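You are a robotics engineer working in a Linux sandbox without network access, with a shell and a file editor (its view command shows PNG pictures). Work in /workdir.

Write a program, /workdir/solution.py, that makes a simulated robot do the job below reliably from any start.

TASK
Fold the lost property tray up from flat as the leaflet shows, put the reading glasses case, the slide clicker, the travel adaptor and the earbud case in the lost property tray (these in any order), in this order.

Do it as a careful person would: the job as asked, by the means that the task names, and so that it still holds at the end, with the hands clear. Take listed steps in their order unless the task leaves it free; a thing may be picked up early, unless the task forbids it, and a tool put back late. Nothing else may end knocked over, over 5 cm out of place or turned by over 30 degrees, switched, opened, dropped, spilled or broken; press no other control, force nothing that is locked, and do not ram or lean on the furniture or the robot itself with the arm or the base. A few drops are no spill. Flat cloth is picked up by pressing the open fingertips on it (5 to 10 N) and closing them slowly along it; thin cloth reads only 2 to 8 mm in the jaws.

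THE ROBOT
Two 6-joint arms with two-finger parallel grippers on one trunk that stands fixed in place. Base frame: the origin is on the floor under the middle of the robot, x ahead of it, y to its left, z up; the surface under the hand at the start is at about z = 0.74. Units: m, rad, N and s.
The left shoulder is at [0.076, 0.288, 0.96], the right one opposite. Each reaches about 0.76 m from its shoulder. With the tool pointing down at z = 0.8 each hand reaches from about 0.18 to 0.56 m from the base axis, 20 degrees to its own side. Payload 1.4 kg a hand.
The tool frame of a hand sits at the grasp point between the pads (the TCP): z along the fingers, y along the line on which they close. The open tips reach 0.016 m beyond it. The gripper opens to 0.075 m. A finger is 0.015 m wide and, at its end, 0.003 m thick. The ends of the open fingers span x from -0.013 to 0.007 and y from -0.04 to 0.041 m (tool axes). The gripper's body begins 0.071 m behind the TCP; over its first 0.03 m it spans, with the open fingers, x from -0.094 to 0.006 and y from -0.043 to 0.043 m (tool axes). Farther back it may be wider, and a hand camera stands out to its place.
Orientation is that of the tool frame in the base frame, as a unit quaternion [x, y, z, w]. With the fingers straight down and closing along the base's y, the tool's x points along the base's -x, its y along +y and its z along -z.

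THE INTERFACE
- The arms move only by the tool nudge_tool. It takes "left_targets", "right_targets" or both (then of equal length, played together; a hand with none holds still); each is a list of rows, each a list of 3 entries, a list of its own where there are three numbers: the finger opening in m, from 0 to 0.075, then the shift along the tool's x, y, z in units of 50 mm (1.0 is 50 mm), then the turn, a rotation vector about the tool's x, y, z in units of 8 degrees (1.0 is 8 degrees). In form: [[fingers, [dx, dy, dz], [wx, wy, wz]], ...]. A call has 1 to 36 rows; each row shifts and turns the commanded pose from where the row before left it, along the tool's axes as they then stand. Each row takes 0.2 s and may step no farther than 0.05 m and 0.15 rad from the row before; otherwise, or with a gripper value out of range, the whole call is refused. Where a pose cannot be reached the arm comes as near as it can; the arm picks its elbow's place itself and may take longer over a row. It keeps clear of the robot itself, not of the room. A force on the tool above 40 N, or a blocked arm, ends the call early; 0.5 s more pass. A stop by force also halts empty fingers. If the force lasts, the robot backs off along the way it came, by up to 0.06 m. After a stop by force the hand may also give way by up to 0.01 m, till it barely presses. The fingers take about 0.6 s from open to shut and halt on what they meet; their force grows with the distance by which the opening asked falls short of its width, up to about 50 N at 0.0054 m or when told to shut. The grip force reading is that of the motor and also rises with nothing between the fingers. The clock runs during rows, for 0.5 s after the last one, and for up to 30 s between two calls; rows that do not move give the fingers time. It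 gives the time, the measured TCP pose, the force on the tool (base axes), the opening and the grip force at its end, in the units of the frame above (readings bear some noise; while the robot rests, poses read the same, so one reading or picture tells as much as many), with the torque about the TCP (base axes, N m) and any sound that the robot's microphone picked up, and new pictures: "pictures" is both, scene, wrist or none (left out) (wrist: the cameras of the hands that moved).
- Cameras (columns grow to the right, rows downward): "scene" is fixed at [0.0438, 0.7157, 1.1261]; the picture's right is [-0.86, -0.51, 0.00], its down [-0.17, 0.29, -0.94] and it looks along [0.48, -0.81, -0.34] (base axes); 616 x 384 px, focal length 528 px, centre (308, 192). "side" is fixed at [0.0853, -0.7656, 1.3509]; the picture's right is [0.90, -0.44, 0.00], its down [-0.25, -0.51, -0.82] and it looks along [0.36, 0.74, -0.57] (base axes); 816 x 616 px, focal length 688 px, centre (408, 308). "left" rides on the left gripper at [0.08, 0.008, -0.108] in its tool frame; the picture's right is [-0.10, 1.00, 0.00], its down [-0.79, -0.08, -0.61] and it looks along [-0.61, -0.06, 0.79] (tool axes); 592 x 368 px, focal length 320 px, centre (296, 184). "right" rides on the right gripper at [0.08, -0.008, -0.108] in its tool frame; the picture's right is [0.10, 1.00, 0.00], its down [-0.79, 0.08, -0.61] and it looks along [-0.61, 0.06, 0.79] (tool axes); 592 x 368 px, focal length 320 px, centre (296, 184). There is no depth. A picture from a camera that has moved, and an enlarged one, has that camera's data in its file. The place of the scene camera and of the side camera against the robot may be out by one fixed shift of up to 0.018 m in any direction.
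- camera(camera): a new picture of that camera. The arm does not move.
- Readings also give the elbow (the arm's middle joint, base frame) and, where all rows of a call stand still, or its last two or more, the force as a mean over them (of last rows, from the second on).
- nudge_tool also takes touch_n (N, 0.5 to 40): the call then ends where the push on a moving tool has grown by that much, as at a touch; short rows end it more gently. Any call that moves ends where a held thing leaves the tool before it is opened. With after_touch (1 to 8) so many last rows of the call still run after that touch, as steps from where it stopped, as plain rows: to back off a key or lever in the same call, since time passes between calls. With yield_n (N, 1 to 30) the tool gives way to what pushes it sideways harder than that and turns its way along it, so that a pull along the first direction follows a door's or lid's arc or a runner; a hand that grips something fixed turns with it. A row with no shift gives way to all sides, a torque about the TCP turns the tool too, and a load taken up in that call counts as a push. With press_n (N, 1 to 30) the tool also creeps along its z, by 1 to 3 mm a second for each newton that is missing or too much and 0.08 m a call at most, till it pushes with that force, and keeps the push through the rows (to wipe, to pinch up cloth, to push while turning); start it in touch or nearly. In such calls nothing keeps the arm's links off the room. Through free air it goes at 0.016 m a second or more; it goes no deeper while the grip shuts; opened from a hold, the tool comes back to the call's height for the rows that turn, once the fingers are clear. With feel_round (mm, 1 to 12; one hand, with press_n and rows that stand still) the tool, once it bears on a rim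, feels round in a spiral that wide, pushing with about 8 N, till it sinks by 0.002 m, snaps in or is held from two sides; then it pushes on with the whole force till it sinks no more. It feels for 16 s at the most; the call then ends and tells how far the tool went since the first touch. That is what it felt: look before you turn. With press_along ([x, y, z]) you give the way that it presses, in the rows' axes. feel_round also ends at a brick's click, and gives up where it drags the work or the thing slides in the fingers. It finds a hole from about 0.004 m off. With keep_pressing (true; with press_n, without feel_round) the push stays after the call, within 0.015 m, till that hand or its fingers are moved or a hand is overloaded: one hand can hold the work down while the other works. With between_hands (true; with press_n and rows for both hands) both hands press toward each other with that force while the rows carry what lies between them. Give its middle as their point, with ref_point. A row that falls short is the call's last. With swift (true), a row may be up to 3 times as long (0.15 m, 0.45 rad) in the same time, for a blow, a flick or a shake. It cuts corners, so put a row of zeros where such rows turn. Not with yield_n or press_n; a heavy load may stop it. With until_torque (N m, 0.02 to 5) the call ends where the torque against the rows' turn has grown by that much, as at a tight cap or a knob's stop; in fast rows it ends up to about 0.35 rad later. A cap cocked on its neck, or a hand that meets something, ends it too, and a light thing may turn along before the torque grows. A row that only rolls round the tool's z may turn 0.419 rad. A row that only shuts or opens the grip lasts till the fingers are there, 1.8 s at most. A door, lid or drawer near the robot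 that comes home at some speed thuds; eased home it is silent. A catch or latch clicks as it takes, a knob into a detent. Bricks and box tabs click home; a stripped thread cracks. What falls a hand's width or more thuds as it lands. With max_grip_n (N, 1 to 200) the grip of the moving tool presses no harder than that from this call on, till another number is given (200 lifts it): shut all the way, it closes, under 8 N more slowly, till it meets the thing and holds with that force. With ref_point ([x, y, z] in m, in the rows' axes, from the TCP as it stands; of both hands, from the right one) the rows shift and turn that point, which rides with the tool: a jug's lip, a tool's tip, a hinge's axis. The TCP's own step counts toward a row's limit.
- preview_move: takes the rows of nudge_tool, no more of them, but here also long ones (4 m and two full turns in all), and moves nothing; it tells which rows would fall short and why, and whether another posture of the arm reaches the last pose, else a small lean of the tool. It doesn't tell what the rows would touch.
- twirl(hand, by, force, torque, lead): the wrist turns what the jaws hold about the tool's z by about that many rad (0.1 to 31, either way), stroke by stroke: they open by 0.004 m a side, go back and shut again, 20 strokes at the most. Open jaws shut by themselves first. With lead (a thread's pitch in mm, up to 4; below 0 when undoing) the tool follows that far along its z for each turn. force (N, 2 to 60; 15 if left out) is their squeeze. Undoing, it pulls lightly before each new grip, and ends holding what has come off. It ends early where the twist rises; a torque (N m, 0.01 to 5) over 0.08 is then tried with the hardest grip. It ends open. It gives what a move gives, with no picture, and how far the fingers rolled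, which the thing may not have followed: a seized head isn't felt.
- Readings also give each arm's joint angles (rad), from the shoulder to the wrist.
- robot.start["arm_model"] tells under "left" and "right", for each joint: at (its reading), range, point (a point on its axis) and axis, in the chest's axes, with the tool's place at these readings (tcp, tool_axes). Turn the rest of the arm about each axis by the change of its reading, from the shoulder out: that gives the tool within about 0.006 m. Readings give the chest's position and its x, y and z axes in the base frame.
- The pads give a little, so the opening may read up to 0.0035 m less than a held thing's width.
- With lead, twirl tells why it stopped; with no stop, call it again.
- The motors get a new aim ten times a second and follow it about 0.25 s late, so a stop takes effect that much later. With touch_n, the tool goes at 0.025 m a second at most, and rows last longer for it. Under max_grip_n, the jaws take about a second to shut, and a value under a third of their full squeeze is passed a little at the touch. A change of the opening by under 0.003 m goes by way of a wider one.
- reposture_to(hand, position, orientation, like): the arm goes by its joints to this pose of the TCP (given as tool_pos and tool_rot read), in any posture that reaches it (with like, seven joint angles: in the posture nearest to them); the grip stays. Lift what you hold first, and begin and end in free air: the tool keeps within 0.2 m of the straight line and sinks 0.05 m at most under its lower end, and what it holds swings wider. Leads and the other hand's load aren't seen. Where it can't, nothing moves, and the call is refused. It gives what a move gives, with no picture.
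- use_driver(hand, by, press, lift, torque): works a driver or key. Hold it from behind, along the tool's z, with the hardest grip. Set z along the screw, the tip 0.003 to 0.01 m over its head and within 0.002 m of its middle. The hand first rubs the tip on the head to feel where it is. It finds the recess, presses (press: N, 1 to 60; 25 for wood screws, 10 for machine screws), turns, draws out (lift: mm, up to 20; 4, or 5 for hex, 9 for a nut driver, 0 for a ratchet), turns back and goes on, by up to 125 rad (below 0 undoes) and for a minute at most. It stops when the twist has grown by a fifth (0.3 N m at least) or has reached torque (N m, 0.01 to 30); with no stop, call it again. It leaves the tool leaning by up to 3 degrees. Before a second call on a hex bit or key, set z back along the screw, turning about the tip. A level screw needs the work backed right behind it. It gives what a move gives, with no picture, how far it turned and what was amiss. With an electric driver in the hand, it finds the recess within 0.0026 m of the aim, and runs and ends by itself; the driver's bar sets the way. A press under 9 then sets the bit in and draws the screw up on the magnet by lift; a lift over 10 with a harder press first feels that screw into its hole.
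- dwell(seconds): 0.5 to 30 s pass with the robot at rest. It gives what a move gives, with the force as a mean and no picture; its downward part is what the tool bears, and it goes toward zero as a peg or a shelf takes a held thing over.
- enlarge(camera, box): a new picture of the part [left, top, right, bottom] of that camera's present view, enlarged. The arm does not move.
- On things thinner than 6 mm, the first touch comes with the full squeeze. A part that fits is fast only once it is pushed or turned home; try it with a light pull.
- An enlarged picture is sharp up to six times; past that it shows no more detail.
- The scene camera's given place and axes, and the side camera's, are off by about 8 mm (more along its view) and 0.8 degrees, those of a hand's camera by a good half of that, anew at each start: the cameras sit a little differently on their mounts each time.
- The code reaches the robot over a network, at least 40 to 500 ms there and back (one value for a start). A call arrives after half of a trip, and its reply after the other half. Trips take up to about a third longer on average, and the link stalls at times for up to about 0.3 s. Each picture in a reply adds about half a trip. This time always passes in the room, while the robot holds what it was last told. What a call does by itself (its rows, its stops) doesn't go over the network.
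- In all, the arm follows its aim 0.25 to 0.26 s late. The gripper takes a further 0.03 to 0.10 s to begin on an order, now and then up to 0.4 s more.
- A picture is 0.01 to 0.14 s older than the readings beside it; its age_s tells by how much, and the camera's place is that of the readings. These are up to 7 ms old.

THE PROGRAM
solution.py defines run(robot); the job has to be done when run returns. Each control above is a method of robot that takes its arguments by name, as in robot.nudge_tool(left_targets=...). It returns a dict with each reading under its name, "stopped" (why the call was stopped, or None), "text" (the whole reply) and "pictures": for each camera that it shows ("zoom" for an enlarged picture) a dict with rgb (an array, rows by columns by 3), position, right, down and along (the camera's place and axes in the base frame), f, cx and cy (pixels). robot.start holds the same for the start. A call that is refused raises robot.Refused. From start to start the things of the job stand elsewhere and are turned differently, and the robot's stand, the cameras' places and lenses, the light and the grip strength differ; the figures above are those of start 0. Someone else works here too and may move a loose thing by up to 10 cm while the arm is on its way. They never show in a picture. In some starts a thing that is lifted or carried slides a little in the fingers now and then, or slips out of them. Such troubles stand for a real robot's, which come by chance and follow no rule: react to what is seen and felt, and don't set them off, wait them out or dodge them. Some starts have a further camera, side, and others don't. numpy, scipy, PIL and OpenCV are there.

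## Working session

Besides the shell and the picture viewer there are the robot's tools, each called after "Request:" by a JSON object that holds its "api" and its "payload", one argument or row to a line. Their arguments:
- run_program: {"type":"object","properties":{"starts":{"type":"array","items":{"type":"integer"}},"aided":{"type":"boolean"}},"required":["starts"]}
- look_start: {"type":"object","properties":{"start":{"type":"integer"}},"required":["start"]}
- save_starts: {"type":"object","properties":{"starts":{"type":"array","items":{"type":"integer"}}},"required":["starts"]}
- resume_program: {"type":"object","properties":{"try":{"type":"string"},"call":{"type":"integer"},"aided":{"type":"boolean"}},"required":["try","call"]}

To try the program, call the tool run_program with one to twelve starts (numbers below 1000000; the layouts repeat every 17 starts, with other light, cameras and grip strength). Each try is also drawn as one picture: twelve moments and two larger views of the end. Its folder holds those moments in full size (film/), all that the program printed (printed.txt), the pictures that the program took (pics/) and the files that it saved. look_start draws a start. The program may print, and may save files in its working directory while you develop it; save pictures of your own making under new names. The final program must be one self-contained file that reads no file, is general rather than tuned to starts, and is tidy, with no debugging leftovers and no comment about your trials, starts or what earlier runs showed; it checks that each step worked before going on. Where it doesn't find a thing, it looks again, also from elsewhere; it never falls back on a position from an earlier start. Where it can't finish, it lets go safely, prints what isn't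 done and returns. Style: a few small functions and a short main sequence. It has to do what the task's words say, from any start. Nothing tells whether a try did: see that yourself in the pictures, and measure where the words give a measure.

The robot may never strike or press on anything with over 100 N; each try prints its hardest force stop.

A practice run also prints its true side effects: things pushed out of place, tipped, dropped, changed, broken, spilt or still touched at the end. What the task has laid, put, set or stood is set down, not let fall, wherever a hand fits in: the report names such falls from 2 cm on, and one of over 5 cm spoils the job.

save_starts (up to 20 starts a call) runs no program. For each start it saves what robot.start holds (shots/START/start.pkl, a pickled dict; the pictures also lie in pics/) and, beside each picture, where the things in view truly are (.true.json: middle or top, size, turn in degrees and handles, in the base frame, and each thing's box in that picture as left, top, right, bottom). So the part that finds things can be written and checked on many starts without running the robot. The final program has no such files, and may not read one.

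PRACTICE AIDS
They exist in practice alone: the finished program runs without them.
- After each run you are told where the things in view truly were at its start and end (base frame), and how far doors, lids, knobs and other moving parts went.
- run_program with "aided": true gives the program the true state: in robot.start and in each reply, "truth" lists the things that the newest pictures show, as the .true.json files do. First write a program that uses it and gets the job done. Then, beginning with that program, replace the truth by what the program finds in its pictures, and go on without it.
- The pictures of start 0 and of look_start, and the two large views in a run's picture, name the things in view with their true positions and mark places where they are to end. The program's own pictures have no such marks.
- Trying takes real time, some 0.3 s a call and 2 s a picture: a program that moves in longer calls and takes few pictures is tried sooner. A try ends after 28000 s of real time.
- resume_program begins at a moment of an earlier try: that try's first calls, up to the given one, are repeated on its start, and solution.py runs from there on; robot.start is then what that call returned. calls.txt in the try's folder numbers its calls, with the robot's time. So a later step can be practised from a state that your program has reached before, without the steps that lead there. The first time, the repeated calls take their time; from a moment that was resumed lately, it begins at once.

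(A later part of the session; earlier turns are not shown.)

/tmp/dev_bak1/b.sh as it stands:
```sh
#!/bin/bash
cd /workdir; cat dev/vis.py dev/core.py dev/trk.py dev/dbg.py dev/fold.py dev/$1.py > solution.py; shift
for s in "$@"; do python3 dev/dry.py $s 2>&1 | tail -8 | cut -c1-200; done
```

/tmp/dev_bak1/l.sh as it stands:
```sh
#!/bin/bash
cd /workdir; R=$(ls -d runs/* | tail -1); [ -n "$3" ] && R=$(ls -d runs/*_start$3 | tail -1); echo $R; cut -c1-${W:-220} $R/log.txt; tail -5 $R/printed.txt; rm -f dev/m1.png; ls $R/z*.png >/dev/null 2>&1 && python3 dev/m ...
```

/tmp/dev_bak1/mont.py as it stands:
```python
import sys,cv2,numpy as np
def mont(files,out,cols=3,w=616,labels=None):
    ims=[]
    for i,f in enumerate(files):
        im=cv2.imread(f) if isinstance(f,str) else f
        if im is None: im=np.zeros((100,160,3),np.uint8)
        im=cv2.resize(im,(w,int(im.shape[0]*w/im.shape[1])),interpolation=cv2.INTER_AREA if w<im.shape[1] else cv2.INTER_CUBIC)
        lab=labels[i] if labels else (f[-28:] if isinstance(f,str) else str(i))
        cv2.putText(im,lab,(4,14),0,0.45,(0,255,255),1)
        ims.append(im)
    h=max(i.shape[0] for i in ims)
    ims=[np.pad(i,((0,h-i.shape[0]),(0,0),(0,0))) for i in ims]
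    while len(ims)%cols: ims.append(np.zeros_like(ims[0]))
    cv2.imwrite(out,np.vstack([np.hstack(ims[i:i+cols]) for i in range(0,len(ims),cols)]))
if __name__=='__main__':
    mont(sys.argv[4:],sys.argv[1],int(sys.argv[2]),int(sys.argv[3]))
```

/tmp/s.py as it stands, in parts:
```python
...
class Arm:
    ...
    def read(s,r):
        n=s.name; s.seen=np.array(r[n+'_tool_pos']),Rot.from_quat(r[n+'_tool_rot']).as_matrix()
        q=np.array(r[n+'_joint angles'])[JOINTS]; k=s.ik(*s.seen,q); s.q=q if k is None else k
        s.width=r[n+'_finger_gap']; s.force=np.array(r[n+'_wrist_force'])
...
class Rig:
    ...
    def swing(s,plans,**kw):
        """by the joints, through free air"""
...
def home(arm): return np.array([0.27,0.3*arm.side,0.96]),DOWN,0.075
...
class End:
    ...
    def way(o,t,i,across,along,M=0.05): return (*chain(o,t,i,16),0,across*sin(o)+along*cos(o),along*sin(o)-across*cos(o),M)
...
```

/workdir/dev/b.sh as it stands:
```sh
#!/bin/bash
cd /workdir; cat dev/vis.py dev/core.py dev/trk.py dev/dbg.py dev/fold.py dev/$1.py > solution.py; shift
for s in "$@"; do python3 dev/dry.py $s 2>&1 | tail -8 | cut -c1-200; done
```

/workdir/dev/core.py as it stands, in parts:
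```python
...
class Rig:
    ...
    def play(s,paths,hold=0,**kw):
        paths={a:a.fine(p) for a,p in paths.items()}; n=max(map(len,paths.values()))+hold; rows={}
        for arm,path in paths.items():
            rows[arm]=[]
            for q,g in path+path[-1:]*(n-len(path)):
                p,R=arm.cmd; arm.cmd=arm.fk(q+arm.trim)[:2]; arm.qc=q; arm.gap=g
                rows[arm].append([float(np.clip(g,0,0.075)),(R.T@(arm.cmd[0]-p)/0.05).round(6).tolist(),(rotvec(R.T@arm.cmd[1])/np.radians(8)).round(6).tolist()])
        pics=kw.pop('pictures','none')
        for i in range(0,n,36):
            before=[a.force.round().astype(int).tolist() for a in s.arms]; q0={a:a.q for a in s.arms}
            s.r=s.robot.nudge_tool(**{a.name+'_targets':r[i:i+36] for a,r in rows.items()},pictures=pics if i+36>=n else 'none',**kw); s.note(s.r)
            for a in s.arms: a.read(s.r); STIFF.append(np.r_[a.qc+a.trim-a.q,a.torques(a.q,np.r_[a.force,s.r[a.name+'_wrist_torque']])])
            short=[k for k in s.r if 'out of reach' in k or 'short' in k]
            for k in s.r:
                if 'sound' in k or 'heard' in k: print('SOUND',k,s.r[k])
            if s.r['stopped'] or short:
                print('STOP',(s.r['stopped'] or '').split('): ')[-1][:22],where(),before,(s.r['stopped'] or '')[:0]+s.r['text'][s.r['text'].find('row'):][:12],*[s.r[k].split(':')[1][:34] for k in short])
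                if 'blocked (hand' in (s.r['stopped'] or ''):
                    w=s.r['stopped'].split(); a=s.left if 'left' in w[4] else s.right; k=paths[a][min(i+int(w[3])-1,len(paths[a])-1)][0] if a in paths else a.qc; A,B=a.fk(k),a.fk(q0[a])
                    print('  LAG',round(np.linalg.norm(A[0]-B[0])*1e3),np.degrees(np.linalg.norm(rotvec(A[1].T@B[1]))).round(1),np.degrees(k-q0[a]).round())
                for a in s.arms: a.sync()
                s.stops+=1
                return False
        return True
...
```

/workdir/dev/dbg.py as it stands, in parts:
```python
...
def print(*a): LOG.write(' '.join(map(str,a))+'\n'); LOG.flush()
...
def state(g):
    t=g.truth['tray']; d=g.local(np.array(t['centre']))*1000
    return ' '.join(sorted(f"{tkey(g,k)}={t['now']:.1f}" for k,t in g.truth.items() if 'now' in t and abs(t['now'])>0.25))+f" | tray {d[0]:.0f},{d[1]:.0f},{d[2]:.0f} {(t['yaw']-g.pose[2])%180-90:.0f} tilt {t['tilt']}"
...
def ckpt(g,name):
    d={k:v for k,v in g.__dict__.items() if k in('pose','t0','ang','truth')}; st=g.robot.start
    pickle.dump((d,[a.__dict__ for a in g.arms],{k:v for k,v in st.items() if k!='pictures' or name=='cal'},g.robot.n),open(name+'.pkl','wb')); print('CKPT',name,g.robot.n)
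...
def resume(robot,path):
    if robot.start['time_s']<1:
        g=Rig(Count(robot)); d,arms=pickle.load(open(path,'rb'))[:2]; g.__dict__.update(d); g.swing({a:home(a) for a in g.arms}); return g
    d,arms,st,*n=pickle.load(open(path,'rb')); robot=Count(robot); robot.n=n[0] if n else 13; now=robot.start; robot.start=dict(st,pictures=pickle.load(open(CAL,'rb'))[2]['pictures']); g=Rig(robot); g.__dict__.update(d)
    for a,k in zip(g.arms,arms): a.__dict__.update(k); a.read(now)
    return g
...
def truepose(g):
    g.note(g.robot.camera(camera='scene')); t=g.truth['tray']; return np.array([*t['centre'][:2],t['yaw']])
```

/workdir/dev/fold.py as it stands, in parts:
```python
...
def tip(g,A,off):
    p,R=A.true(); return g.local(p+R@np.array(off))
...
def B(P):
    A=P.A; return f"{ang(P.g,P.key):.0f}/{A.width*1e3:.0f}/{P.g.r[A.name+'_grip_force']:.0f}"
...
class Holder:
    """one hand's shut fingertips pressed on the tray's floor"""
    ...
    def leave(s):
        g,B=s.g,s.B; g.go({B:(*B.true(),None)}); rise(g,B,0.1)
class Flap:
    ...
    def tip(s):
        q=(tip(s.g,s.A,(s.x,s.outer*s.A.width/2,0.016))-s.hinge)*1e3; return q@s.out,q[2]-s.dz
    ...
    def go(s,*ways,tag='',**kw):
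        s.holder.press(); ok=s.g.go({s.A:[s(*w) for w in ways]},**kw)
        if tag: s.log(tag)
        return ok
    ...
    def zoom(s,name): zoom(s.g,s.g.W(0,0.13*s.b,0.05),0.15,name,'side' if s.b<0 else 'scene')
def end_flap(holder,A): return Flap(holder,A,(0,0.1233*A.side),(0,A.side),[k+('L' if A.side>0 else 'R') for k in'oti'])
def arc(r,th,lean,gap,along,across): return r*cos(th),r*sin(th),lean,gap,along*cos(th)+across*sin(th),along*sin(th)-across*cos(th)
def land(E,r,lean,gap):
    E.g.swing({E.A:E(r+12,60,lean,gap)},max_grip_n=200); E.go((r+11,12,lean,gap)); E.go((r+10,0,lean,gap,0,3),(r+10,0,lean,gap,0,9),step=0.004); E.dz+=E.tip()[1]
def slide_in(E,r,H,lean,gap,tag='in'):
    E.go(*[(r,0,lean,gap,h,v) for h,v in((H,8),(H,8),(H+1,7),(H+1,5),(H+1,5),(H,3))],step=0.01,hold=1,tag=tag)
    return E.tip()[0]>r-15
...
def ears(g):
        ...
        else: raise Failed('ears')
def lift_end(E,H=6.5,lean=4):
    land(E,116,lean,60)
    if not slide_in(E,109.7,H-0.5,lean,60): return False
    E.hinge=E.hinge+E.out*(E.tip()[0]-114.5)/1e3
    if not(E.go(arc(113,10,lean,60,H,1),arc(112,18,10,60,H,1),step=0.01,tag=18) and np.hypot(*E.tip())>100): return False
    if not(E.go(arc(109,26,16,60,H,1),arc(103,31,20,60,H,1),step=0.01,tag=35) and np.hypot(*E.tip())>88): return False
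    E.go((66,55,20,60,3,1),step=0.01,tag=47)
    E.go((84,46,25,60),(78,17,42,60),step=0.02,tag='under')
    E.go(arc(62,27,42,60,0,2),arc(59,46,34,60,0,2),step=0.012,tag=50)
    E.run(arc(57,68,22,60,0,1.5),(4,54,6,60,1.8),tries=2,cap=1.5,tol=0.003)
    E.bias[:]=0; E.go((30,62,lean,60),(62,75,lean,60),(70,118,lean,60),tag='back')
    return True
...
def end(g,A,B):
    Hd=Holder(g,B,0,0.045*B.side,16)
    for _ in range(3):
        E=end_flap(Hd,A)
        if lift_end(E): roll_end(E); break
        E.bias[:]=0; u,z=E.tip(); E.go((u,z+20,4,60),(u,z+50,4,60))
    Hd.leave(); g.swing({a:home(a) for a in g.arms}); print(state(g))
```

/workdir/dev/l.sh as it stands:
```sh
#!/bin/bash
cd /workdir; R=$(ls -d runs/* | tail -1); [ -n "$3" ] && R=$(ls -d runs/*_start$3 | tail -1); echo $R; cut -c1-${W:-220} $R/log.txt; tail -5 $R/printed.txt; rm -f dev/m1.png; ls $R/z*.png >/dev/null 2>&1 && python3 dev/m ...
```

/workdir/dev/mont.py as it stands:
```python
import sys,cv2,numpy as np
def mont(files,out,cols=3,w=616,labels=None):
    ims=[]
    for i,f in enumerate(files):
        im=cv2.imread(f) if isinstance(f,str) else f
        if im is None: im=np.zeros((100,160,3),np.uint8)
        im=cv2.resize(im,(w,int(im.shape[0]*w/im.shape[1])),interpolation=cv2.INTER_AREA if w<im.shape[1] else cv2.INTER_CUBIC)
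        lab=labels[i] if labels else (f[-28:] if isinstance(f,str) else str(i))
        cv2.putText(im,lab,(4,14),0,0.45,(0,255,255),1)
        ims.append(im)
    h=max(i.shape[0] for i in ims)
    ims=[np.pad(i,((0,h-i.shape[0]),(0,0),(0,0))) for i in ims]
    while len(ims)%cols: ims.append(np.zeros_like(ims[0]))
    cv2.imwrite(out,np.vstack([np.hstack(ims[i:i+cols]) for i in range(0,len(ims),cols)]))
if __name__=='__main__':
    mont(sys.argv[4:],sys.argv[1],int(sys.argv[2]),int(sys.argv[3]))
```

```bash
cd /workdir; W=130 dev/l.sh 3 500
```

```text
runs/091_start11
 in (117,-2,3) g60 b(0,-0) 0 0 0 | 86 78 78 78 y11 -1
 18 (90,32,13) g60 b(0,-0) 0 0 0 | 86 78 78 78 y11 -1
 in (117,-1,3) g61 b(0,-0) 0 0 0 | 86 78 78 78 y11 -1
 18 (107,33,9) g60 b(0,-0) 9 10 10 | 86 78 78 78 y11 -1
 35 (85,50,20) g60 b(0,-0) 7 38 15 | 86 78 78 78 y11 -1
 47 (69,54,19) g60 b(0,-0) 16 42 14 | 86 78 78 78 y11 -1
 under (83,18,40) g60 b(0,-0) 4 26 6 | 86 78 78 78 y11 -1
 50 (53,39,32) g60 b(0,-0) 34 28 5 | 85 78 78 78 y11 -1
 (21, 52) (27,54,21) g60 b(1,1) 64 24 3 | 81 76 84 82 y11 -1
 (4, 54) (-1,59,7) g60 b(0,2) 91 23 3 | 81 76 91 93 y11 -1
 back (69,114,4) g60 b(0,-0) 46 19 3 | 81 76 91 78 y11 -1
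 round (109,82,-0) g54 b(0,-0) 49 24 5 | 81 76 80 78 y11 -1
 35 (40,87,1) g54 b(0,-0) 90 25 5 | 80 75 91 93 y11 -1
 (21, 78) (26,80,-1) g53 b(2,2) 93 39 13 | 80 76 105 100 y11 -1
 (9, 62) (18,66,-1) g54 b(2,2) 94 61 16 | 80 79 111 108 y11 -1
 (6, 45) (14,59,-1) g52 b(3,3) 93 54 36 | 80 80 107 108 y11 -1
 (5, 32) (8,56,-0) g45 b(3,3) 93 52 43 | 81 81 107 107 y11 -1
 (4, 15) (3,51,1) g44 b(3,3) 92 43 64 | 82 83 104 104 y10 -1
 floor (4,3,0) g42 b(3,3) 88 60 78 | 84 82 89 90 y10 -1
CKPT floor 306
STOP the held thing left th seat:686<roll_end:675<end:680 [[0, 0, 18], [2, -2, 7]] row 4 (right
 30 (7,3,-1) g30 b(3,3) 89 49 105 | 84 83 90 89 y13 -2
STOP the held thing left th seat:686<roll_end:675<end:680 [[3, -1, 18], [-1, -1, 0]] row 5 (right
 22 (11,3,-2) g24 b(3,3) 90 52 114 | 84 84 90 90 y14 -2
STOP the held thing left th seat:686<roll_end:675<end:680 [[0, -1, 17], [-7, -4, 1]] row 5 (right
 14 (11,3,-2) g15 b(3,3) 90 54 121 | 84 84 90 90 y15 -2
 pinch5 (8,3,-1) g9 b(3,3) 90 59 120 | 84 84 90 90 y15 -2
 pinch7 (8,3,-1) g9 b(3,3) 90 59 120 | 84 84 90 90 y15 -2
 pinch10 (8,3,-1) g9 b(3,3) 90 59 120 | 84 84 90 90 y15 -2
 wait (8,3,-1) g9 b(3,3) 90 59 120 | 84 84 90 90 y15 -2
 hard (8,3,-1) g9 b(3,3) 90 59 120 | 84 84 90 90 y15 -2
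 soft (8,3,-1) g9 b(3,3) 90 60 120 | 84 84 90 90 y15 -2
 up (7,5,-0) g9 b(0,-0) 90 60 120 | 84 84 90 90 y15 -2
 grip (7,5,-0) g9 b(0,-0) 90 60 120 | 84 84 90 90 y15 -2
 down (6,6,-0) g9 b(0,-0) 90 60 119 | 84 84 90 90 y15 -2
 open (8,6,0) g30 b(0,-0) 89 48 106 | 84 83 89 89 y15 -2
 off (10,116,0) g30 b(0,-0) 53 33 71 | 84 79 83 89 y14 -2
F=84.0 N=79.1 eFL=77.0 eFR=83.3 eNL=77.0 eNR=79.7 iR=71.1 oL=0.9 oR=53.0 tR=33.3 | tray -8,-14,1 -2 tilt 0
```

```bash
cd /workdir; python3 - <<'E'
s=open('dev/fold.py').read()
old=s[s.index("    if not(E.go(arc(113,10"):s.index("    E.go((84,46,25,60)")]
new='''    if not(E.go(arc(113,10,lean,60,H,1),arc(112,18,8,60,H,1),step=0.01,tag=18) and np.hypot(*E.tip())>100): return False
    if not(E.go(arc(109,26,10,60,H,1),arc(103,31,8,60,H,1),step=0.01,tag=35) and np.hypot(*E.tip())>88): return False
    E.go((66,55,4,60,3,1.5),step=0.01,tag=47)
    E.go((48,53,6,60,3,3),step=0.01,tag=60)
    E.go((36,45,10,60,2,4),step=0.01,hold=3,tag=70)
    E.go((50,56,8,60),(66,58,8,60))
'''
s=s.replace(old,new).replace("E.go((84,46,25,60),(78,17,42,60)","E.go((84,46,20,60),(74,14,42,60)")
open('dev/fold.py','w').write(s)
E
cat > dev/e47.py <<'E'
def seat(E):
    g,A=E.g,E.A; ckpt(g,'floor'+A.name[0]); pickle.dump((E.hinge,E.dz,E.bias,E.holder.load),open(f'E{A.name[0]}.pkl','wb'))
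    if E.tip()[1]<14:
        for a,c in((42,30),(30,22)): E.go(*[(3,3,0,k,0,3,0.25) for k in np.arange(a-4,c-1,-4)],hold=1,tag=c)
        for n in(5,7,10):
            E.go((2,3,0,0,0,3,0.1),hold=8,tag=f'pinch{n}',max_grip_n=n)
        E.zoom('light')
        E.go((2,3,0,0,0,3,0.1),hold=6,tag='hard',max_grip_n=200)
        E.go((2,3,0,0,0,3,0.1),hold=8,tag='soft',max_grip_n=4)
        E.bias[:]=0; E.go((2,6,0,0),(12,8,0,30),hold=2,tag='open',max_grip_n=200)
    E.bias[:]=0; E.go((12,120,0,A.gap*1e3),hold=1,tag='off'); E.zoom('done')
def run(robot):
    g=resume(robot,'/workdir/runs/090_start11/ears.pkl'); L,R=g.arms
    global PEEK
    try:
        PEEK=1; off=g.pose-truepose(g)
        for A,B in((R,L),(L,R)): g.pose=truepose(g)+off; end(g,A,B)
    except (Unreachable,Failed) as e: print(e)
E
dev/b.sh e47
```

```text
(no output)
```

Request:
{"api": "resume_program", "payload": {
  "try": "090_start11",
  "call": 249,
  "aided": true
}}

```text
start 11: the program ran to its end; ended at 675 s after 113 calls; force stops 0; side effects: none; picture: runs/092_start11/film.png
truly, at the start (base frame, m): lost property tray middle [0.368, 0.009, 0.741], turned -74.0 degrees; reading glasses case middle [0.391, 0.394, 0.756], turned -175.0 degrees; lost property tray inside top [0.372, 0.01, 0.743], turned -74.0 degrees; slide clicker middle [0.329, -0.398, 0.75], turned -16.0 degrees; travel adaptor middle [0.238, -0.315, 0.759], turned 21.0 degrees; earbud case middle [0.224, 0.302, 0.752], turned 58.0 degrees; lost property tray right front ear middle [0.314, -0.168, 0.741], turned to 0.0 degrees (shut 90.0, open 0.0); lost property tray front wall middle [0.269, -0.02, 0.741], turned to 0.0 degrees (shut 90.0, open 0.0); lost property tray right outer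 wall middle [0.411, -0.135, 0.741], turned to 0.0 degrees (shut 90.0, open 0.0); lost property tray left outer wall middle [0.326, 0.153, 0.741], turned to 0.0 degrees (shut 90.0, open 0.0); lost property tray left wall top middle [0.317, 0.182, 0.741], turned to 0.0 degrees (shut 90.0, open 0.0); lost property tray right wall top middle [0.419, -0.163, 0.741], turned to 0.0 degrees (shut 90.0, open 0.0); lost property tray left inner wall middle [0.309, 0.21, 0.741], turned to 0.0 degrees (shut 90.0, open 0.0); lost property tray left front ear middle [0.227, 0.128, 0.741], turned to 0.0 degrees (shut 90.0, open 0.0); lost property tray right inner wall middle [0.427, -0.191, 0.741], turned to 0.0 degrees (shut 90.0, open 0.0); lost property tray left back ear middle [0.422, 0.186, 0.741], turned to 0.0 degrees (shut 90.0, open 0.0)
truly, at the end (base frame, m): lost property tray middle [0.387, 0.007, 0.741], turned -89.0 degrees; reading glasses case middle [0.391, 0.394, 0.756], turned -175.0 degrees; lost property tray inside top [0.391, 0.007, 0.743], turned -89.0 degrees; slide clicker middle [0.329, -0.398, 0.75], turned -16.0 degrees; travel adaptor middle [0.238, -0.315, 0.759], turned 21.0 degrees; earbud case middle [0.224, 0.302, 0.752], turned 58.0 degrees; lost property tray left inner wall middle [0.384, 0.198, 0.771], turned to 3.3 degrees (shut 90.0, open 0.0); lost property tray left front ear middle [0.337, 0.134, 0.773], turned to 77.1 degrees (shut 90.0, open 0.0); lost property tray left wall top middle [0.385, 0.185, 0.745], turned to 59.7 degrees (shut 90.0, open 0.0); lost property tray right inner wall middle [0.39, -0.202, 0.742], turned to -0.3 degrees (shut 90.0, open 0.0); lost property tray right front ear middle [0.34, -0.121, 0.773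], turned to 77.6 degrees (shut 90.0, open 0.0); lost property tray left outer wall middle [0.385, 0.157, 0.742], turned to 0.0 degrees (shut 90.0, open 0.0); lost property tray right wall top middle [0.389, -0.173, 0.742], turned to -0.3 degrees (shut 90.0, open 0.0); lost property tray left back ear middle [0.434, 0.144, 0.769], turned to 60.5 degrees (shut 90.0, open 0.0); lost property tray right outer wall middle [0.389, -0.143, 0.742], turned to 0.3 degrees (shut 90.0, open 0.0); lost property tray right back ear middle [0.433, -0.12, 0.769], turned to 78.1 degrees (shut 90.0, open 0.0)
truly, parts that move: lost property tray right front ear turns from 90 (shut) to 0 (open) degrees: 0 at the start, 0 to 77.7 on the way, 77.6 at the end; lost property tray front wall turns from 90 (shut) to 0 (open) degrees: 0 at the start, 0 to 78.5 on the way, 78.5 at the end; lost property tray right outer wall turns from 90 (shut) to 0 (open) degrees: 0 at the start, 0 to 8.7 on the way, 0.3 at the end; lost property tray left outer wall turns from 90 (shut) to 0 (open) degrees: 0 at the start, 0 to 12.2 on the way, 0 at the end; lost property tray left wall top turns from 90 (shut) to 0 (open) degrees: 0 at the start, 0 to 110.4 on the way, 59.7 at the end; lost property tray right wall top turns from 90 (shut) to 0 (open) degrees: 0 at the start, -0.4 to 9.9 on the way, -0.3 at the end; lost property tray left inner wall turns from 90 (shut) to 0 (open) degrees: 0 at the start, 0 to 16.7 on the way, 3.3 at the end; lost property tray left front ear turns from 90 (shut) to 0 (open) degrees: 0 at the start, 0 to 77.6 on the way, 77.1 at the end
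```

```bash
cd /workdir; W=100 dev/l.sh 3 500
```

```text
runs/092_start11
 in (117,-1,3) g60 b(0,-0) 0 0 0 | 86 78 78 78 y11 -1
 18 (108,32,7) g61 b(0,-0) 9 10 9 | 86 78 78 78 y11 -1
 35 (52,50,16) g60 b(0,-0) 0 0 0 | 86 78 78 78 y11 -1
 in (117,-1,3) g60 b(0,-0) 0 0 0 | 86 78 78 78 y11 -1
 18 (108,31,7) g60 b(0,-0) 8 10 9 | 86 78 78 78 y11 -1
 35 (53,49,16) g60 b(0,-0) 0 0 0 | 86 78 78 78 y11 -1
 in (117,-2,3) g61 b(0,-0) 0 0 0 | 86 78 78 78 y11 -1
 18 (108,31,7) g60 b(0,-0) 8 10 9 | 86 78 78 78 y11 -1
 35 (52,50,15) g60 b(0,-0) 0 0 0 | 86 78 78 78 y11 -1
F=85.6 N=78.3 eFL=77.5 eFR=78.2 eNL=77.5 eNR=77.7 iR=-0.3 oL=0.5 oR=0.3 tR=-0.3 | tray -3,-11,1 -1 t
 in (105,-0,5) g60 b(0,-0) 0 0 0 | 86 78 78 78 y-11 -1
 18 (110,30,6) g61 b(0,-0) 7 9 9 | 86 78 78 78 y-11 -1
 35 (87,49,8) g60 b(0,-0) 2 46 17 | 86 78 78 78 y-11 -1
 47 (61,54,5) g60 b(0,-0) 5 67 13 | 86 78 78 78 y-11 -1
 60 (46,49,6) g60 b(0,-0) 5 86 13 | 86 78 78 78 y-11 -1
 70 (34,40,10) g60 b(0,-0) 2 107 13 | 86 78 78 78 y-11 -1
 under (72,14,42) g60 b(0,-0) 1 56 4 | 86 78 78 78 y-11 -1
 50 (46,37,33) g60 b(0,-0) 12 95 8 | 86 78 78 78 y-11 -1
 (21, 52) (22,52,22) g60 b(0,-0) 10 110 10 | 86 78 78 78 y-11 -1
 (4, 54) (-3,54,7) g60 b(-1,-0) 0 60 3 | 86 78 78 78 y-11 -1
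 back (67,114,4) g60 b(0,-0) 0 60 3 | 86 78 78 78 y-11 -1
 round (103,78,0) g54 b(0,-0) 0 60 3 | 86 78 78 78 y-11 -1
 35 (32,84,2) g54 b(0,-0) 0 60 3 | 86 78 78 78 y-11 -1
 (21, 78) (19,76,0) g54 b(-2,-2) 0 60 3 | 86 78 78 78 y-11 -1
 (9, 62) (12,59,-1) g54 b(-0,-2) 0 60 3 | 86 78 78 78 y-11 -1
 (6, 45) (9,42,-1) g52 b(0,-3) 0 60 3 | 86 78 78 78 y-11 -1
 (5, 32) (6,30,-1) g46 b(0,-3) 0 60 3 | 86 78 78 78 y-11 -1
 (4, 15) (3,14,-1) g43 b(0,-3) 0 60 3 | 86 78 73 78 y-11 -1
 floor (4,4,-1) g43 b(0,-3) 0 60 3 | 86 78 66 77 y-11 -1
CKPT floorl 339
 30 (-0,4,-0) g30 b(0,-3) 0 60 3 | 86 78 66 77 y-11 -1
 22 (-2,4,0) g23 b(0,-3) 0 60 3 | 86 78 66 77 y-11 -1
 pinch5 (-2,4,0) g0 b(0,-3) 0 60 3 | 86 78 65 77 y-11 -1
 pinch7 (-2,4,0) g0 b(0,-3) 0 60 3 | 86 78 65 77 y-11 -1
 pinch10 (-2,4,0) g0 b(0,-3) 0 60 3 | 86 78 65 77 y-11 -1
 hard (-2,4,0) g0 b(0,-3) 0 60 3 | 86 78 65 77 y-11 -1
 soft (-2,4,0) g0 b(0,-3) 0 60 3 | 86 78 65 77 y-11 -1
 open (11,7,-0) g30 b(0,-0) 0 60 3 | 86 78 59 77 y-11 -1
 off (11,116,-0) g30 b(0,-0) 0 60 3 | 86 78 60 77 y-11 -1
F=85.5 N=78.5 eFL=60.5 eFR=78.1 eNL=77.1 eNR=77.6 iL=3.3 iR=-0.3 oR=0.3 tL=59.7 tR=-0.3 | tray -3,-1
```

```bash
cd /workdir; python3 - <<'E'
s=open('dev/fold.py').read()
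s=s[:s.index("def lift_end(")]+'''def buckle(E,H=6.5,lean=4):
    """lifts the end by its edge and folds it back at the wall top"""
    land(E,116,lean,60)
    if not slide_in(E,109.7,H-0.5,lean,60): return False
    E.hinge=E.hinge+E.out*(E.tip()[0]-114.5)/1e3
    if not(E.go(arc(113,9,lean+3,60,H,1),arc(112,16,lean+9,60,H+1,0.5),step=0.01,tag=18) and np.hypot(*E.tip())>100): return False
    if not(E.go(arc(108,22,lean+14,60,H+1,0),arc(101,28,lean+14,60,H,0),step=0.01,tag=35) and np.hypot(*E.tip())>86): return False
    E.go((66,53,8,60,3,1.5),step=0.01,tag=47)
    E.go((48,53,6,60,3,3),step=0.01,tag=60)
    E.go((35,43,10,60,2,4),step=0.01,hold=3,tag=70)
    E.go((50,56,8,60),(66,58,8,60),(100,52,25,50),(94,20,42,36))
    return True
def raise_end(E):
    E.go((72,3,42,36),(69,0,42,36,0,6),step=0.01,tag='land'); E.go((57,0,42,36,5,4),(57,0,42,36,6,2),step=0.01,hold=1,tag='wedge')
    E.go(arc(58,10,42,36,6,2),arc(57,22,42,44,5,3),step=0.01,tag=22)
    E.go(arc(55,34,40,54,3,3),arc(53,48,34,60,0,3),step=0.012,tag=48)
    E.run(arc(52,68,22,60,0,2.5),(6,50,6,62,2.5),tries=2,cap=1.5,tol=0.003)
    E.bias[:]=0; E.go((30,62,4,62),(62,75,4,70),(70,122,4,70),tag='back')
def roll_end(E):
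    g,A,b=E.g,E.A,E.b; E.pitch=10
    W=lambda u,z,H=0,V=0,gap=54:(u+gap,z,0,gap,H,V,V*gap/1e3)
    E.go(W(70,118),W(70,82),W(30,82),tag='round')
    E.go(W(-4,80,0.7,0.7),W(-27,65,0.5,2),step=0.015,tag=35)
    E.run(W(-37,49,0,4,46),tries=2,tol=0.003,cap=2)
    E.run(W(-36,35,0,5,41),W(-34,18,0,5,38),tries=2,cap=3)
    E.go(W(-33,3,0,5,37),hold=2,step=0.01,tag='floor')
    seat(E)
def end(g,A,B):
    Hd=Holder(g,B,0,0.045*B.side,16)
    for i in range(4):
        E=end_flap(Hd,A)
        if buckle(E,*[(6.5,4),(7.5,8),(6.5,0),(7.5,4)][i]): raise_end(E); roll_end(E); break
        E.bias[:]=0; u,z=E.tip(); E.go((u,z+20,4,60),(u,z+50,4,60))
    Hd.leave(); g.swing({a:home(a) for a in g.arms}); print(state(g))
'''
open('dev/fold.py','w').write(s)
s=open('dev/e47.py').read()
s=s.replace("((42,30),(30,22))","((37,22),)").replace("np.arange(a-4,c-1,-4)","(32,27,22)")
open('dev/e47.py','w').write(s)
E
dev/b.sh e47 11
```

```text
dry done; closest (0.109, 69) calls 138
```

Request:
{"api": "resume_program", "payload": {
  "try": "090_start11",
  "call": 249,
  "aided": true
}}

```text
start 11: the program ran to its end; ended at 722 s after 156 calls; force stops 0; side effects: none; picture: runs/093_start11/film.png
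truly, at the start (base frame, m): lost property tray middle [0.368, 0.009, 0.741], turned -74.0 degrees; reading glasses case middle [0.391, 0.394, 0.756], turned -175.0 degrees; lost property tray inside top [0.372, 0.01, 0.743], turned -74.0 degrees; slide clicker middle [0.329, -0.398, 0.75], turned -16.0 degrees; travel adaptor middle [0.238, -0.315, 0.759], turned 21.0 degrees; earbud case middle [0.224, 0.302, 0.752], turned 58.0 degrees; lost property tray right front ear middle [0.314, -0.168, 0.741], turned to 0.0 degrees (shut 90.0, open 0.0); lost property tray front wall middle [0.269, -0.02, 0.741], turned to 0.0 degrees (shut 90.0, open 0.0); lost property tray right outer wall middle [0.411, -0.135, 0.741], turned to 0.0 degrees (shut 90.0, open 0.0); lost property tray left outer wall middle [0.326, 0.153, 0.741], turned to 0.0 degrees (shut 90.0, open 0.0); lost property tray left wall top middle [0.317, 0.182, 0.741], turned to 0.0 degrees (shut 90.0, open 0.0); lost property tray right wall top middle [0.419, -0.163, 0.741], turned to 0.0 degrees (shut 90.0, open 0.0); lost property tray left inner wall middle [0.309, 0.21, 0.741], turned to 0.0 degrees (shut 90.0, open 0.0); lost property tray left front ear middle [0.227, 0.128, 0.741], turned to 0.0 degrees (shut 90.0, open 0.0); lost property tray right inner wall middle [0.427, -0.191, 0.741], turned to 0.0 degrees (shut 90.0, open 0.0); lost property tray left back ear middle [0.422, 0.186, 0.741], turned to 0.0 degrees (shut 90.0, open 0.0)
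truly, at the end (base frame, m): lost property tray middle [0.386, 0.007, 0.741], turned -89.0 degrees; reading glasses case middle [0.391, 0.394, 0.756], turned -175.0 degrees; lost property tray inside top [0.39, 0.007, 0.743], turned -89.0 degrees; slide clicker middle [0.329, -0.398, 0.75], turned -16.0 degrees; travel adaptor middle [0.238, -0.315, 0.759], turned 21.0 degrees; earbud case middle [0.224, 0.302, 0.752], turned 58.0 degrees; lost property tray left wall top middle [0.385, 0.127, 0.796], turned to 69.7 degrees (shut 90.0, open 0.0); lost property tray left front ear middle [0.341, 0.127, 0.77], turned to 89.6 degrees (shut 90.0, open 0.0); lost property tray right inner wall middle [0.388, -0.201, 0.749], turned to 0.6 degrees (shut 90.0, open 0.0); lost property tray right front ear middle [0.341, -0.124, 0.77], turned to 72.0 degrees (shut 90.0, open 0.0); lost property tray left outer wall middle [0.385, 0.131, 0.768], turned to 89.8 degrees (shut 90.0, open 0.0); lost property tray left inner wall middle [0.385, 0.123, 0.771], turned to 108.6 degrees (shut 90.0, open 0.0); lost property tray right wall top middle [0.388, -0.173, 0.742], turned to 12.4 degrees (shut 90.0, open 0.0); lost property tray left back ear middle [0.429, 0.128, 0.769], turned to 89.6 degrees (shut 90.0, open 0.0); lost property tray right outer wall middle [0.388, -0.143, 0.742], turned to 0.2 degrees (shut 90.0, open 0.0); lost property tray right back ear middle [0.436, -0.129, 0.769], turned to 61.0 degrees (shut 90.0, open 0.0)
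truly, parts that move: lost property tray right front ear turns from 90 (shut) to 0 (open) degrees: 0 at the start, 0 to 77.7 on the way, 72 at the end; lost property tray front wall turns from 90 (shut) to 0 (open) degrees: 0 at the start, 0 to 91.2 on the way, 84.3 at the end; lost property tray right outer wall turns from 90 (shut) to 0 (open) degrees: 0 at the start, -0.1 to 6.6 on the way, 0.2 at the end; lost property tray left outer wall turns from 90 (shut) to 0 (open) degrees: 0 at the start, 0 to 90 on the way, 89.8 at the end; lost property tray left wall top turns from 90 (shut) to 0 (open) degrees: 0 at the start, 0 to 107.4 on the way, 69.7 at the end; lost property tray right wall top turns from 90 (shut) to 0 (open) degrees: 0 at the start, -0.5 to 23.9 on the way, 12.4 at the end; lost property tray left inner wall turns from 90 (shut) to 0 (open) degrees: 0 at the start, 0 to 110.4 on the way, 108.6 at the end; lost property tray left front ear turns from 90 (shut) to 0 (open) degrees: 0 at the start, 0 to 112.1 on the way, 89.6 at the end
```

```bash
cd /workdir; W=100 dev/l.sh 3 500
```

```text
runs/093_start11
 in (117,-2,3) g60 b(0,-0) 0 0 0 | 86 78 78 78 y11 -1
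 18 (109,28,12) g60 b(0,-0) 7 10 9 | 86 78 78 78 y11 -1
 35 (65,42,23) g60 b(0,-0) 1 0 0 | 86 78 78 78 y11 -1
 in (117,-1,6) g60 b(0,-0) 0 0 0 | 86 78 78 78 y11 -1
 18 (109,27,16) g60 b(0,-0) 5 11 11 | 86 78 78 78 y11 -1
 35 (100,41,19) g60 b(0,-0) 4 24 15 | 86 78 78 78 y11 -1
 47 (52,53,10) g60 b(0,-0) 0 21 0 | 86 78 78 78 y11 -1
 60 (29,49,10) g60 b(0,-0) 0 21 0 | 86 78 78 78 y11 -1
 70 (25,39,11) g60 b(0,-0) 0 21 0 | 86 78 78 78 y11 -1
 land (73,5,41) g35 b(0,-0) 0 2 -2 | 86 78 78 78 y11 -1
 wedge (37,8,46) g36 b(0,-0) 0 12 0 | 86 73 78 78 y11 -1
 22 (27,34,48) g44 b(0,-0) 0 12 0 | 86 73 78 78 y11 -1
 48 (21,47,38) g60 b(0,-0) 0 12 0 | 86 73 78 78 y11 -1
 (19, 48) (11,53,24) g60 b(-2,2) 0 12 0 | 86 73 78 78 y11 -1
 (6, 50) (-3,50,8) g62 b(-2,1) 0 12 0 | 86 73 78 78 y11 -1
 back (67,120,4) g70 b(0,-0) 0 12 0 | 86 73 78 78 y11 -1
 round (82,83,0) g54 b(0,-0) 0 12 0 | 86 73 78 78 y11 -1
 35 (26,62,0) g54 b(0,-0) 0 12 0 | 86 73 78 78 y11 -1
 (9, 49) (11,42,-1) g46 b(0,-2) 0 12 0 | 86 73 78 78 y11 -1
 (5, 35) (6,32,-0) g41 b(1,-3) 0 12 0 | 86 73 78 78 y11 -1
 (4, 18) (6,17,-0) g38 b(1,-3) 0 12 0 | 86 73 76 78 y11 -1
 floor (4,2,-0) g38 b(1,-3) 0 12 0 | 86 73 68 76 y11 -1
CKPT floorr 311
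 22 (-1,2,-0) g22 b(1,-3) 0 12 0 | 86 73 68 76 y11 -1
 pinch5 (-0,1,-0) g0 b(1,-3) 0 12 0 | 86 73 67 76 y11 -1
 pinch7 (-0,2,-0) g0 b(1,-3) 0 12 0 | 86 73 67 76 y11 -1
 pinch10 (-0,2,-0) g0 b(1,-3) 0 12 0 | 86 73 67 76 y11 -1
 hard (-0,2,-0) g0 b(1,-3) 0 12 0 | 86 73 67 76 y11 -1
 soft (-0,2,-0) g0 b(1,-3) 0 12 0 | 86 73 67 76 y11 -1
 open (14,5,-0) g30 b(0,-0) 0 12 0 | 86 73 61 72 y11 -1
 off (13,117,-0) g30 b(0,-0) 0 12 0 | 86 73 61 72 y11 -1
F=85.6 N=73.3 eFL=77.5 eFR=60.8 eNL=77.5 eNR=72.0 iR=0.4 oL=0.6 tR=12.3 | tray -4,-11,1 -1 tilt 0
 in (106,-0,4) g61 b(0,-0) 0 0 0 | 86 73 78 78 y-11 -1
 18 (111,26,11) g61 b(0,-0) 6 9 8 | 86 73 78 77 y-11 -1
 35 (101,40,15) g61 b(0,-0) 7 20 15 | 86 73 78 77 y-11 -1
 47 (65,54,8) g60 b(0,-0) 6 65 10 | 86 73 78 77 y-11 -1
 60 (44,49,7) g60 b(0,-0) 6 89 11 | 86 73 78 77 y-11 -1
 70 (35,40,9) g60 b(0,-0) 2 107 11 | 86 73 78 77 y-11 -1
 land (72,1,41) g36 b(0,-0) 1 56 2 | 86 73 78 77 y-11 -1
 wedge (54,-0,42) g36 b(0,-0) 6 56 2 | 86 73 78 77 y-11 -1
 22 (47,18,43) g45 b(0,-0) 28 56 2 | 86 73 78 77 y-11 -1
 48 (32,36,35) g60 b(0,-0) 52 56 2 | 81 73 81 77 y-11 -1
 (19, 48) (17,45,22) g60 b(-2,-2) 72 56 2 | 81 73 86 83 y-11 -1
 (6, 50) (9,51,5) g63 b(-1,-1) 82 55 2 | 81 73 88 90 y-11 -1
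 back (69,118,4) g70 b(0,-0) 42 55 2 | 81 73 78 78 y-11 -1
 round (84,82,-0) g54 b(0,-0) 44 60 2 | 81 73 78 78 y-11 -1
 35 (25,67,0) g54 b(0,-0) 78 81 6 | 80 77 92 102 y-11 -1
 (9, 49) (7,46,1) g46 b(-1,1) 89 98 9 | 86 91 90 108 y-11 -1
 (5, 35) (7,34,-0) g41 b(-1,1) 88 99 31 | 86 89 90 92 y-11 -1
 (4, 18) (1,13,0) g38 b(-2,-3) 88 98 49 | 86 88 90 90 y-11 -1
 floor (4,4,0) g38 b(-2,-3) 89 98 52 | 86 88 90 90 y-11 -1
CKPT floorl 383
STOP the held thing left th seat:691<roll_end:680<end:685 [[0, -2, 3], [-1, -1, 17]] row 4 (left 
 22 (5,4,-0) g22 b(-2,-3) 90 70 105 | 86 84 90 90 y-11 -1
 pinch5 (2,4,1) g12 b(-2,-3) 90 70 107 | 86 84 90 90 y-11 -1
 pinch7 (2,4,1) g9 b(-2,-3) 90 70 110 | 86 84 90 90 y-11 -1
 pinch10 (2,4,1) g9 b(-2,-3) 90 70 110 | 86 84 90 90 y-11 -1
 hard (1,4,1) g8 b(-2,-3) 90 70 110 | 86 84 90 90 y-11 -1
 soft (2,4,1) g9 b(-2,-3) 90 70 110 | 86 84 90 90 y-11 -1
 open (14,6,-0) g30 b(0,-0) 90 70 109 | 86 84 90 90 y-11 -1
 off (13,116,-1) g30 b(0,-0) 90 70 109 | 86 84 90 90 y-11 -1
F=86.0 N=84.3 eFL=89.6 eFR=61.0 eNL=89.6 eNR=72.0 iL=108.6 iR=0.6 oL=89.8 tL=69.7 tR=12.4 | tray -3,
```

```bash
cd /workdir; python3 - <<'E'
s=open('dev/fold.py').read()
old=s[s.index("    if not(E.go(arc(113,9"):s.index("    E.go((50,56,8,60)")]
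new='''    def way(th):
        u,z,k,gap,h,v=arc(57-max(th-85,0)/3,th,lean+min(th/5,8),60,min(H+th/40,9),min(th/8,3)); return 53+u+0.5*h,z,k,gap,h,v
    for ths in((8,16,24),(32,42),(55,70),(85,100,115)):
        if not E.go(*map(way,ths),step=0.01,hold=2*(ths[0]>80),tag=ths[-1]) or ths[0]<50 and E.tip()[0]<way(ths[-1])[0]-18: return False
'''
s=s.replace(old,new).replace("slide_in(E,109.7,H-0.5,lean,60)","slide_in(E,109.7,6,lean,60)").replace("[(6.5,4),(7.5,8),(6.5,0),(7.5,4)]","[(8,4),(8.5,8),(8,2),(8.5,4)]")
open('dev/fold.py','w').write(s)
s=open('dev/core.py').read()
s=s.replace("""            for k in s.r:
                if 'sound' in k or 'heard' in k: print('SOUND',k,s.r[k])
""","""            for k in s.r['text'].split('\\n'):
                if any(w in k for w in('sound','heard','click','thud')): print('SOUND',k,[k for k in s.r if k not in s.robot.start])
""")
open('dev/core.py','w').write(s)
E
cat > dev/e47.py <<'E'
def seat(E):
    g,A=E.g,E.A
    if E.tip()[1]<14:
        E.go(*[(3,3,0,k,0,3,0.25) for k in(32,27,22)],hold=1,tag=22)
        E.go((2,3,0,0,0,3,0.1),hold=10,tag='pinch',max_grip_n=8); mid=E.tip()[0]-A.width*500
        E.bias[:]=0; E.go((mid,6,0,0),(mid+15,8,0,30),hold=2,tag='open',max_grip_n=200); E.go((mid+15,75,0,30)); ckpt(g,'caught'+A.name[0]); E.pitch=0
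        E.go((mid-2,68,0,1),hold=2); E.go((mid-2,56,0,1,0,3),step=0.005,tag='touch')
        for n in(10,15,20,25): E.go((mid-2,54,0,1,0,n),hold=2,tag=n)
    E.bias[:]=0; E.go((12,120,0,A.gap*1e3),hold=1,tag='off'); E.zoom('done')
def run(robot):
    g=resume(robot,'/workdir/runs/090_start11/ears.pkl'); L,R=g.arms
    global PEEK
    try:
        PEEK=1; off=g.pose-truepose(g)
        for A,B in((R,L),(L,R)): g.pose=truepose(g)+off; end(g,A,B)
        ckpt(g,'ends')
    except (Unreachable,Failed) as e: print(e)
E
dev/b.sh e47 11
```

```text
dry done; closest (0.115, 46) calls 140
```

Request:
{"api": "resume_program", "payload": {
  "try": "090_start11",
  "call": 249,
  "aided": true
}}

```text
start 11: the program ran to its end; ended at 693 s after 132 calls; force stops 1, the hardest at 40 N; side effects: none; picture: runs/094_start11/film.png
truly, at the start (base frame, m): lost property tray middle [0.368, 0.009, 0.741], turned -74.0 degrees; reading glasses case middle [0.391, 0.394, 0.756], turned -175.0 degrees; lost property tray inside top [0.372, 0.01, 0.743], turned -74.0 degrees; slide clicker middle [0.329, -0.398, 0.75], turned -16.0 degrees; travel adaptor middle [0.238, -0.315, 0.759], turned 21.0 degrees; earbud case middle [0.224, 0.302, 0.752], turned 58.0 degrees; lost property tray right front ear middle [0.314, -0.168, 0.741], turned to 0.0 degrees (shut 90.0, open 0.0); lost property tray front wall middle [0.269, -0.02, 0.741], turned to 0.0 degrees (shut 90.0, open 0.0); lost property tray right outer wall middle [0.411, -0.135, 0.741], turned to 0.0 degrees (shut 90.0, open 0.0); lost property tray left outer wall middle [0.326, 0.153, 0.741], turned to 0.0 degrees (shut 90.0, open 0.0); lost property tray left wall top middle [0.317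, 0.182, 0.741], turned to 0.0 degrees (shut 90.0, open 0.0); lost property tray right wall top middle [0.419, -0.163, 0.741], turned to 0.0 degrees (shut 90.0, open 0.0); lost property tray left inner wall middle [0.309, 0.21, 0.741], turned to 0.0 degrees (shut 90.0, open 0.0); lost property tray left front ear middle [0.227, 0.128, 0.741], turned to 0.0 degrees (shut 90.0, open 0.0); lost property tray right inner wall middle [0.427, -0.191, 0.741], turned to 0.0 degrees (shut 90.0, open 0.0); lost property tray left back ear middle [0.422, 0.186, 0.741], turned to 0.0 degrees (shut 90.0, open 0.0)
truly, at the end (base frame, m): lost property tray middle [0.387, 0.007, 0.741], turned -89.0 degrees; reading glasses case middle [0.391, 0.394, 0.756], turned -175.0 degrees; lost property tray inside top [0.391, 0.007, 0.743], turned -89.0 degrees; slide clicker middle [0.329, -0.398, 0.75], turned -16.0 degrees; travel adaptor middle [0.238, -0.315, 0.759], turned 21.0 degrees; earbud case middle [0.224, 0.302, 0.752], turned 58.0 degrees; lost property tray left inner wall middle [0.385, 0.157, 0.816], turned to 13.7 degrees (shut 90.0, open 0.0); lost property tray left wall top middle [0.385, 0.162, 0.787], turned to 35.5 degrees (shut 90.0, open 0.0); lost property tray left front ear middle [0.337, 0.132, 0.773], turned to 79.5 degrees (shut 90.0, open 0.0); lost property tray left outer wall middle [0.385, 0.146, 0.763], turned to 52.3 degrees (shut 90.0, open 0.0); lost property tray right front ear middle [0.338, -0.126, 0.772], turned to 68.7 degrees (shut 90.0, open 0.0); lost property tray right inner wall middle [0.389, -0.203, 0.742], turned to 0.2 degrees (shut 90.0, open 0.0); lost property tray right wall top middle [0.389, -0.173, 0.742], turned to -0.2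 degrees (shut 90.0, open 0.0); lost property tray left back ear middle [0.431, 0.132, 0.771], turned to 82.0 degrees (shut 90.0, open 0.0); lost property tray right outer wall middle [0.388, -0.143, 0.742], turned to 0.0 degrees (shut 90.0, open 0.0); lost property tray right back ear middle [0.438, -0.129, 0.771], turned to 60.9 degrees (shut 90.0, open 0.0)
truly, parts that move: lost property tray right front ear turns from 90 (shut) to 0 (open) degrees: 0 at the start, 0 to 78.2 on the way, 68.7 at the end; lost property tray front wall turns from 90 (shut) to 0 (open) degrees: 0 at the start, 0 to 82.1 on the way, 79.1 at the end; lost property tray right outer wall turns from 90 (shut) to 0 (open) degrees: 0 at the start, 0 to 3.4 on the way, 0 at the end; lost property tray left outer wall turns from 90 (shut) to 0 (open) degrees: 0 at the start, 0 to 93.4 on the way, 52.3 at the end; lost property tray left wall top turns from 90 (shut) to 0 (open) degrees: 0 at the start, 0 to 66 on the way, 35.5 at the end; lost property tray right wall top turns from 90 (shut) to 0 (open) degrees: 0 at the start, -0.8 to 14.8 on the way, -0.2 at the end; lost property tray left inner wall turns from 90 (shut) to 0 (open) degrees: 0 at the start, 0 to 31.2 on the way, 13.7 at the end; lost property tray left front ear turns from 90 (shut) to 0 (open) degrees: 0 at the start, 0 to 107.2 on the way, 79.5 at the end
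```

```bash
cd /workdir; W=100 dev/l.sh 3 500
```

```text
runs/094_start11
 in (117,-1,2) g60 b(0,-0) 0 0 0 | 86 78 78 78 y11 -1
 24 (112,22,7) g61 b(0,-0) 3 10 9 | 86 78 78 78 y11 -1
 42 (108,31,9) g61 b(0,-0) 3 15 14 | 86 78 78 78 y11 -1
 70 (45,42,18) g60 b(0,-0) 1 -1 -1 | 86 78 78 78 y11 -1
 115 (46,21,9) g60 b(0,-0) 1 -1 -1 | 86 78 78 78 y11 -1
 land (74,5,41) g35 b(0,-0) 0 0 0 | 86 78 78 78 y11 -1
 wedge (37,8,46) g36 b(0,-0) 0 0 0 | 86 74 78 78 y10 -1
 22 (27,33,48) g44 b(0,-0) 0 0 0 | 86 74 78 78 y10 -1
 48 (21,47,38) g60 b(0,-0) 0 0 0 | 86 74 78 78 y10 -1
 (19, 48) (12,53,23) g60 b(-2,2) 0 0 0 | 86 74 78 78 y10 -1
 (6, 50) (-2,50,8) g62 b(-2,1) 0 0 0 | 86 74 78 78 y10 -1
 back (69,119,4) g70 b(0,-0) 0 0 0 | 86 74 78 78 y10 -1
 round (83,83,0) g54 b(0,-0) 0 0 0 | 86 74 78 78 y10 -1
 35 (27,61,0) g54 b(0,-0) 0 0 0 | 86 74 78 78 y10 -1
 (9, 49) (11,42,-1) g46 b(0,-2) 0 0 0 | 86 74 78 78 y10 -1
 (5, 35) (6,31,-0) g41 b(1,-3) 0 0 0 | 86 74 78 78 y10 -1
 (4, 18) (5,14,-0) g38 b(0,-3) 0 0 0 | 86 74 77 76 y10 -1
 floor (3,3,-0) g38 b(0,-3) 0 0 0 | 86 74 70 76 y10 -1
 22 (1,2,-0) g22 b(0,-3) 0 0 0 | 86 74 70 75 y10 -1
 pinch (-1,2,-0) g0 b(0,-3) 0 0 0 | 86 74 67 73 y10 -1
 open (14,5,-0) g30 b(0,-0) 0 0 0 | 86 74 63 70 y10 -1
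CKPT caughtr 307
 touch (-4,51,-0) g0 b(0,-0) 0 0 0 | 86 74 63 70 y10 -1
 10 (1,31,-1) g0 b(0,-0) 0 0 0 | 86 74 63 70 y10 -1
 15 (5,18,-2) g0 b(0,-0) 0 0 0 | 86 74 63 70 y10 -1
 20 (9,4,-4) g0 b(0,-0) 0 0 0 | 86 74 63 70 y10 -1
 25 (12,3,-4) g0 b(0,-0) 0 0 0 | 87 74 61 69 y10 -1
 off (10,117,-1) g0 b(0,-0) 0 0 0 | 86 74 61 69 y10 -1
F=85.7 N=74.0 eFL=77.5 eFR=60.8 eNL=77.4 eNR=68.7 oL=0.6 tR=-0.3 | tray -3,-11,1 -1 tilt 0
 in (105,-0,5) g60 b(0,-0) 0 0 0 | 86 74 77 77 y-11 -1
 24 (114,19,7) g61 b(0,-0) 4 7 7 | 86 74 77 77 y-11 -1
 42 (111,29,9) g61 b(0,-0) 4 13 12 | 86 74 77 77 y-11 -1
 70 (84,42,9) g60 b(0,-0) 3 37 31 | 86 74 77 77 y-11 -1
 115 (62,22,5) g61 b(0,-0) 8 45 27 | 86 74 77 77 y-11 -1
 land (72,1,41) g36 b(0,-0) 6 22 13 | 86 74 77 77 y-11 -1
STOP the force on the tool  raise_end:666<end:684 [[-3, 2, 9], [0, -2, 17]] row 3 (left 
 wedge (68,1,41) g36 b(0,-0) 6 22 13 | 86 74 77 77 y-11 -1
 22 (43,23,45) g44 b(0,-0) 35 22 12 | 84 74 78 77 y-11 -1
 48 (32,35,35) g60 b(0,-0) 54 22 12 | 81 74 81 77 y-11 -1
 (19, 48) (20,45,22) g60 b(-1,-2) 70 22 12 | 80 74 85 83 y-11 -1
 (6, 50) (7,51,6) g62 b(-1,-0) 85 22 12 | 80 74 89 88 y-11 -1
 back (70,117,4) g70 b(0,-0) 42 22 12 | 80 74 78 78 y-11 -1
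 round (85,83,-0) g53 b(0,-0) 53 30 17 | 80 74 80 78 y-11 -1
 35 (36,69,-1) g54 b(0,-0) 93 42 21 | 79 76 106 102 y-11 -1
 (9, 49) (27,67,-3) g45 b(2,2) 93 49 28 | 79 78 108 104 y-11 -1
 (5, 35) (22,64,-3) g40 b(3,3) 93 56 29 | 79 80 108 106 y-11 -1
 (4, 18) (19,63,-2) g38 b(3,3) 93 61 28 | 81 81 108 107 y-11 -1
 floor (19,59,-2) g36 b(3,3) 93 66 25 | 82 82 109 107 y-11 -1
 off (15,117,-1) g38 b(0,-0) 53 36 14 | 82 79 82 80 y-11 -1
F=82.5 N=79.1 eFL=82.0 eFR=60.9 eNL=79.5 eNR=68.7 iL=13.7 oL=52.3 tL=35.5 | tray -3,-11,1 -1 tilt 0
CKPT ends 381
```

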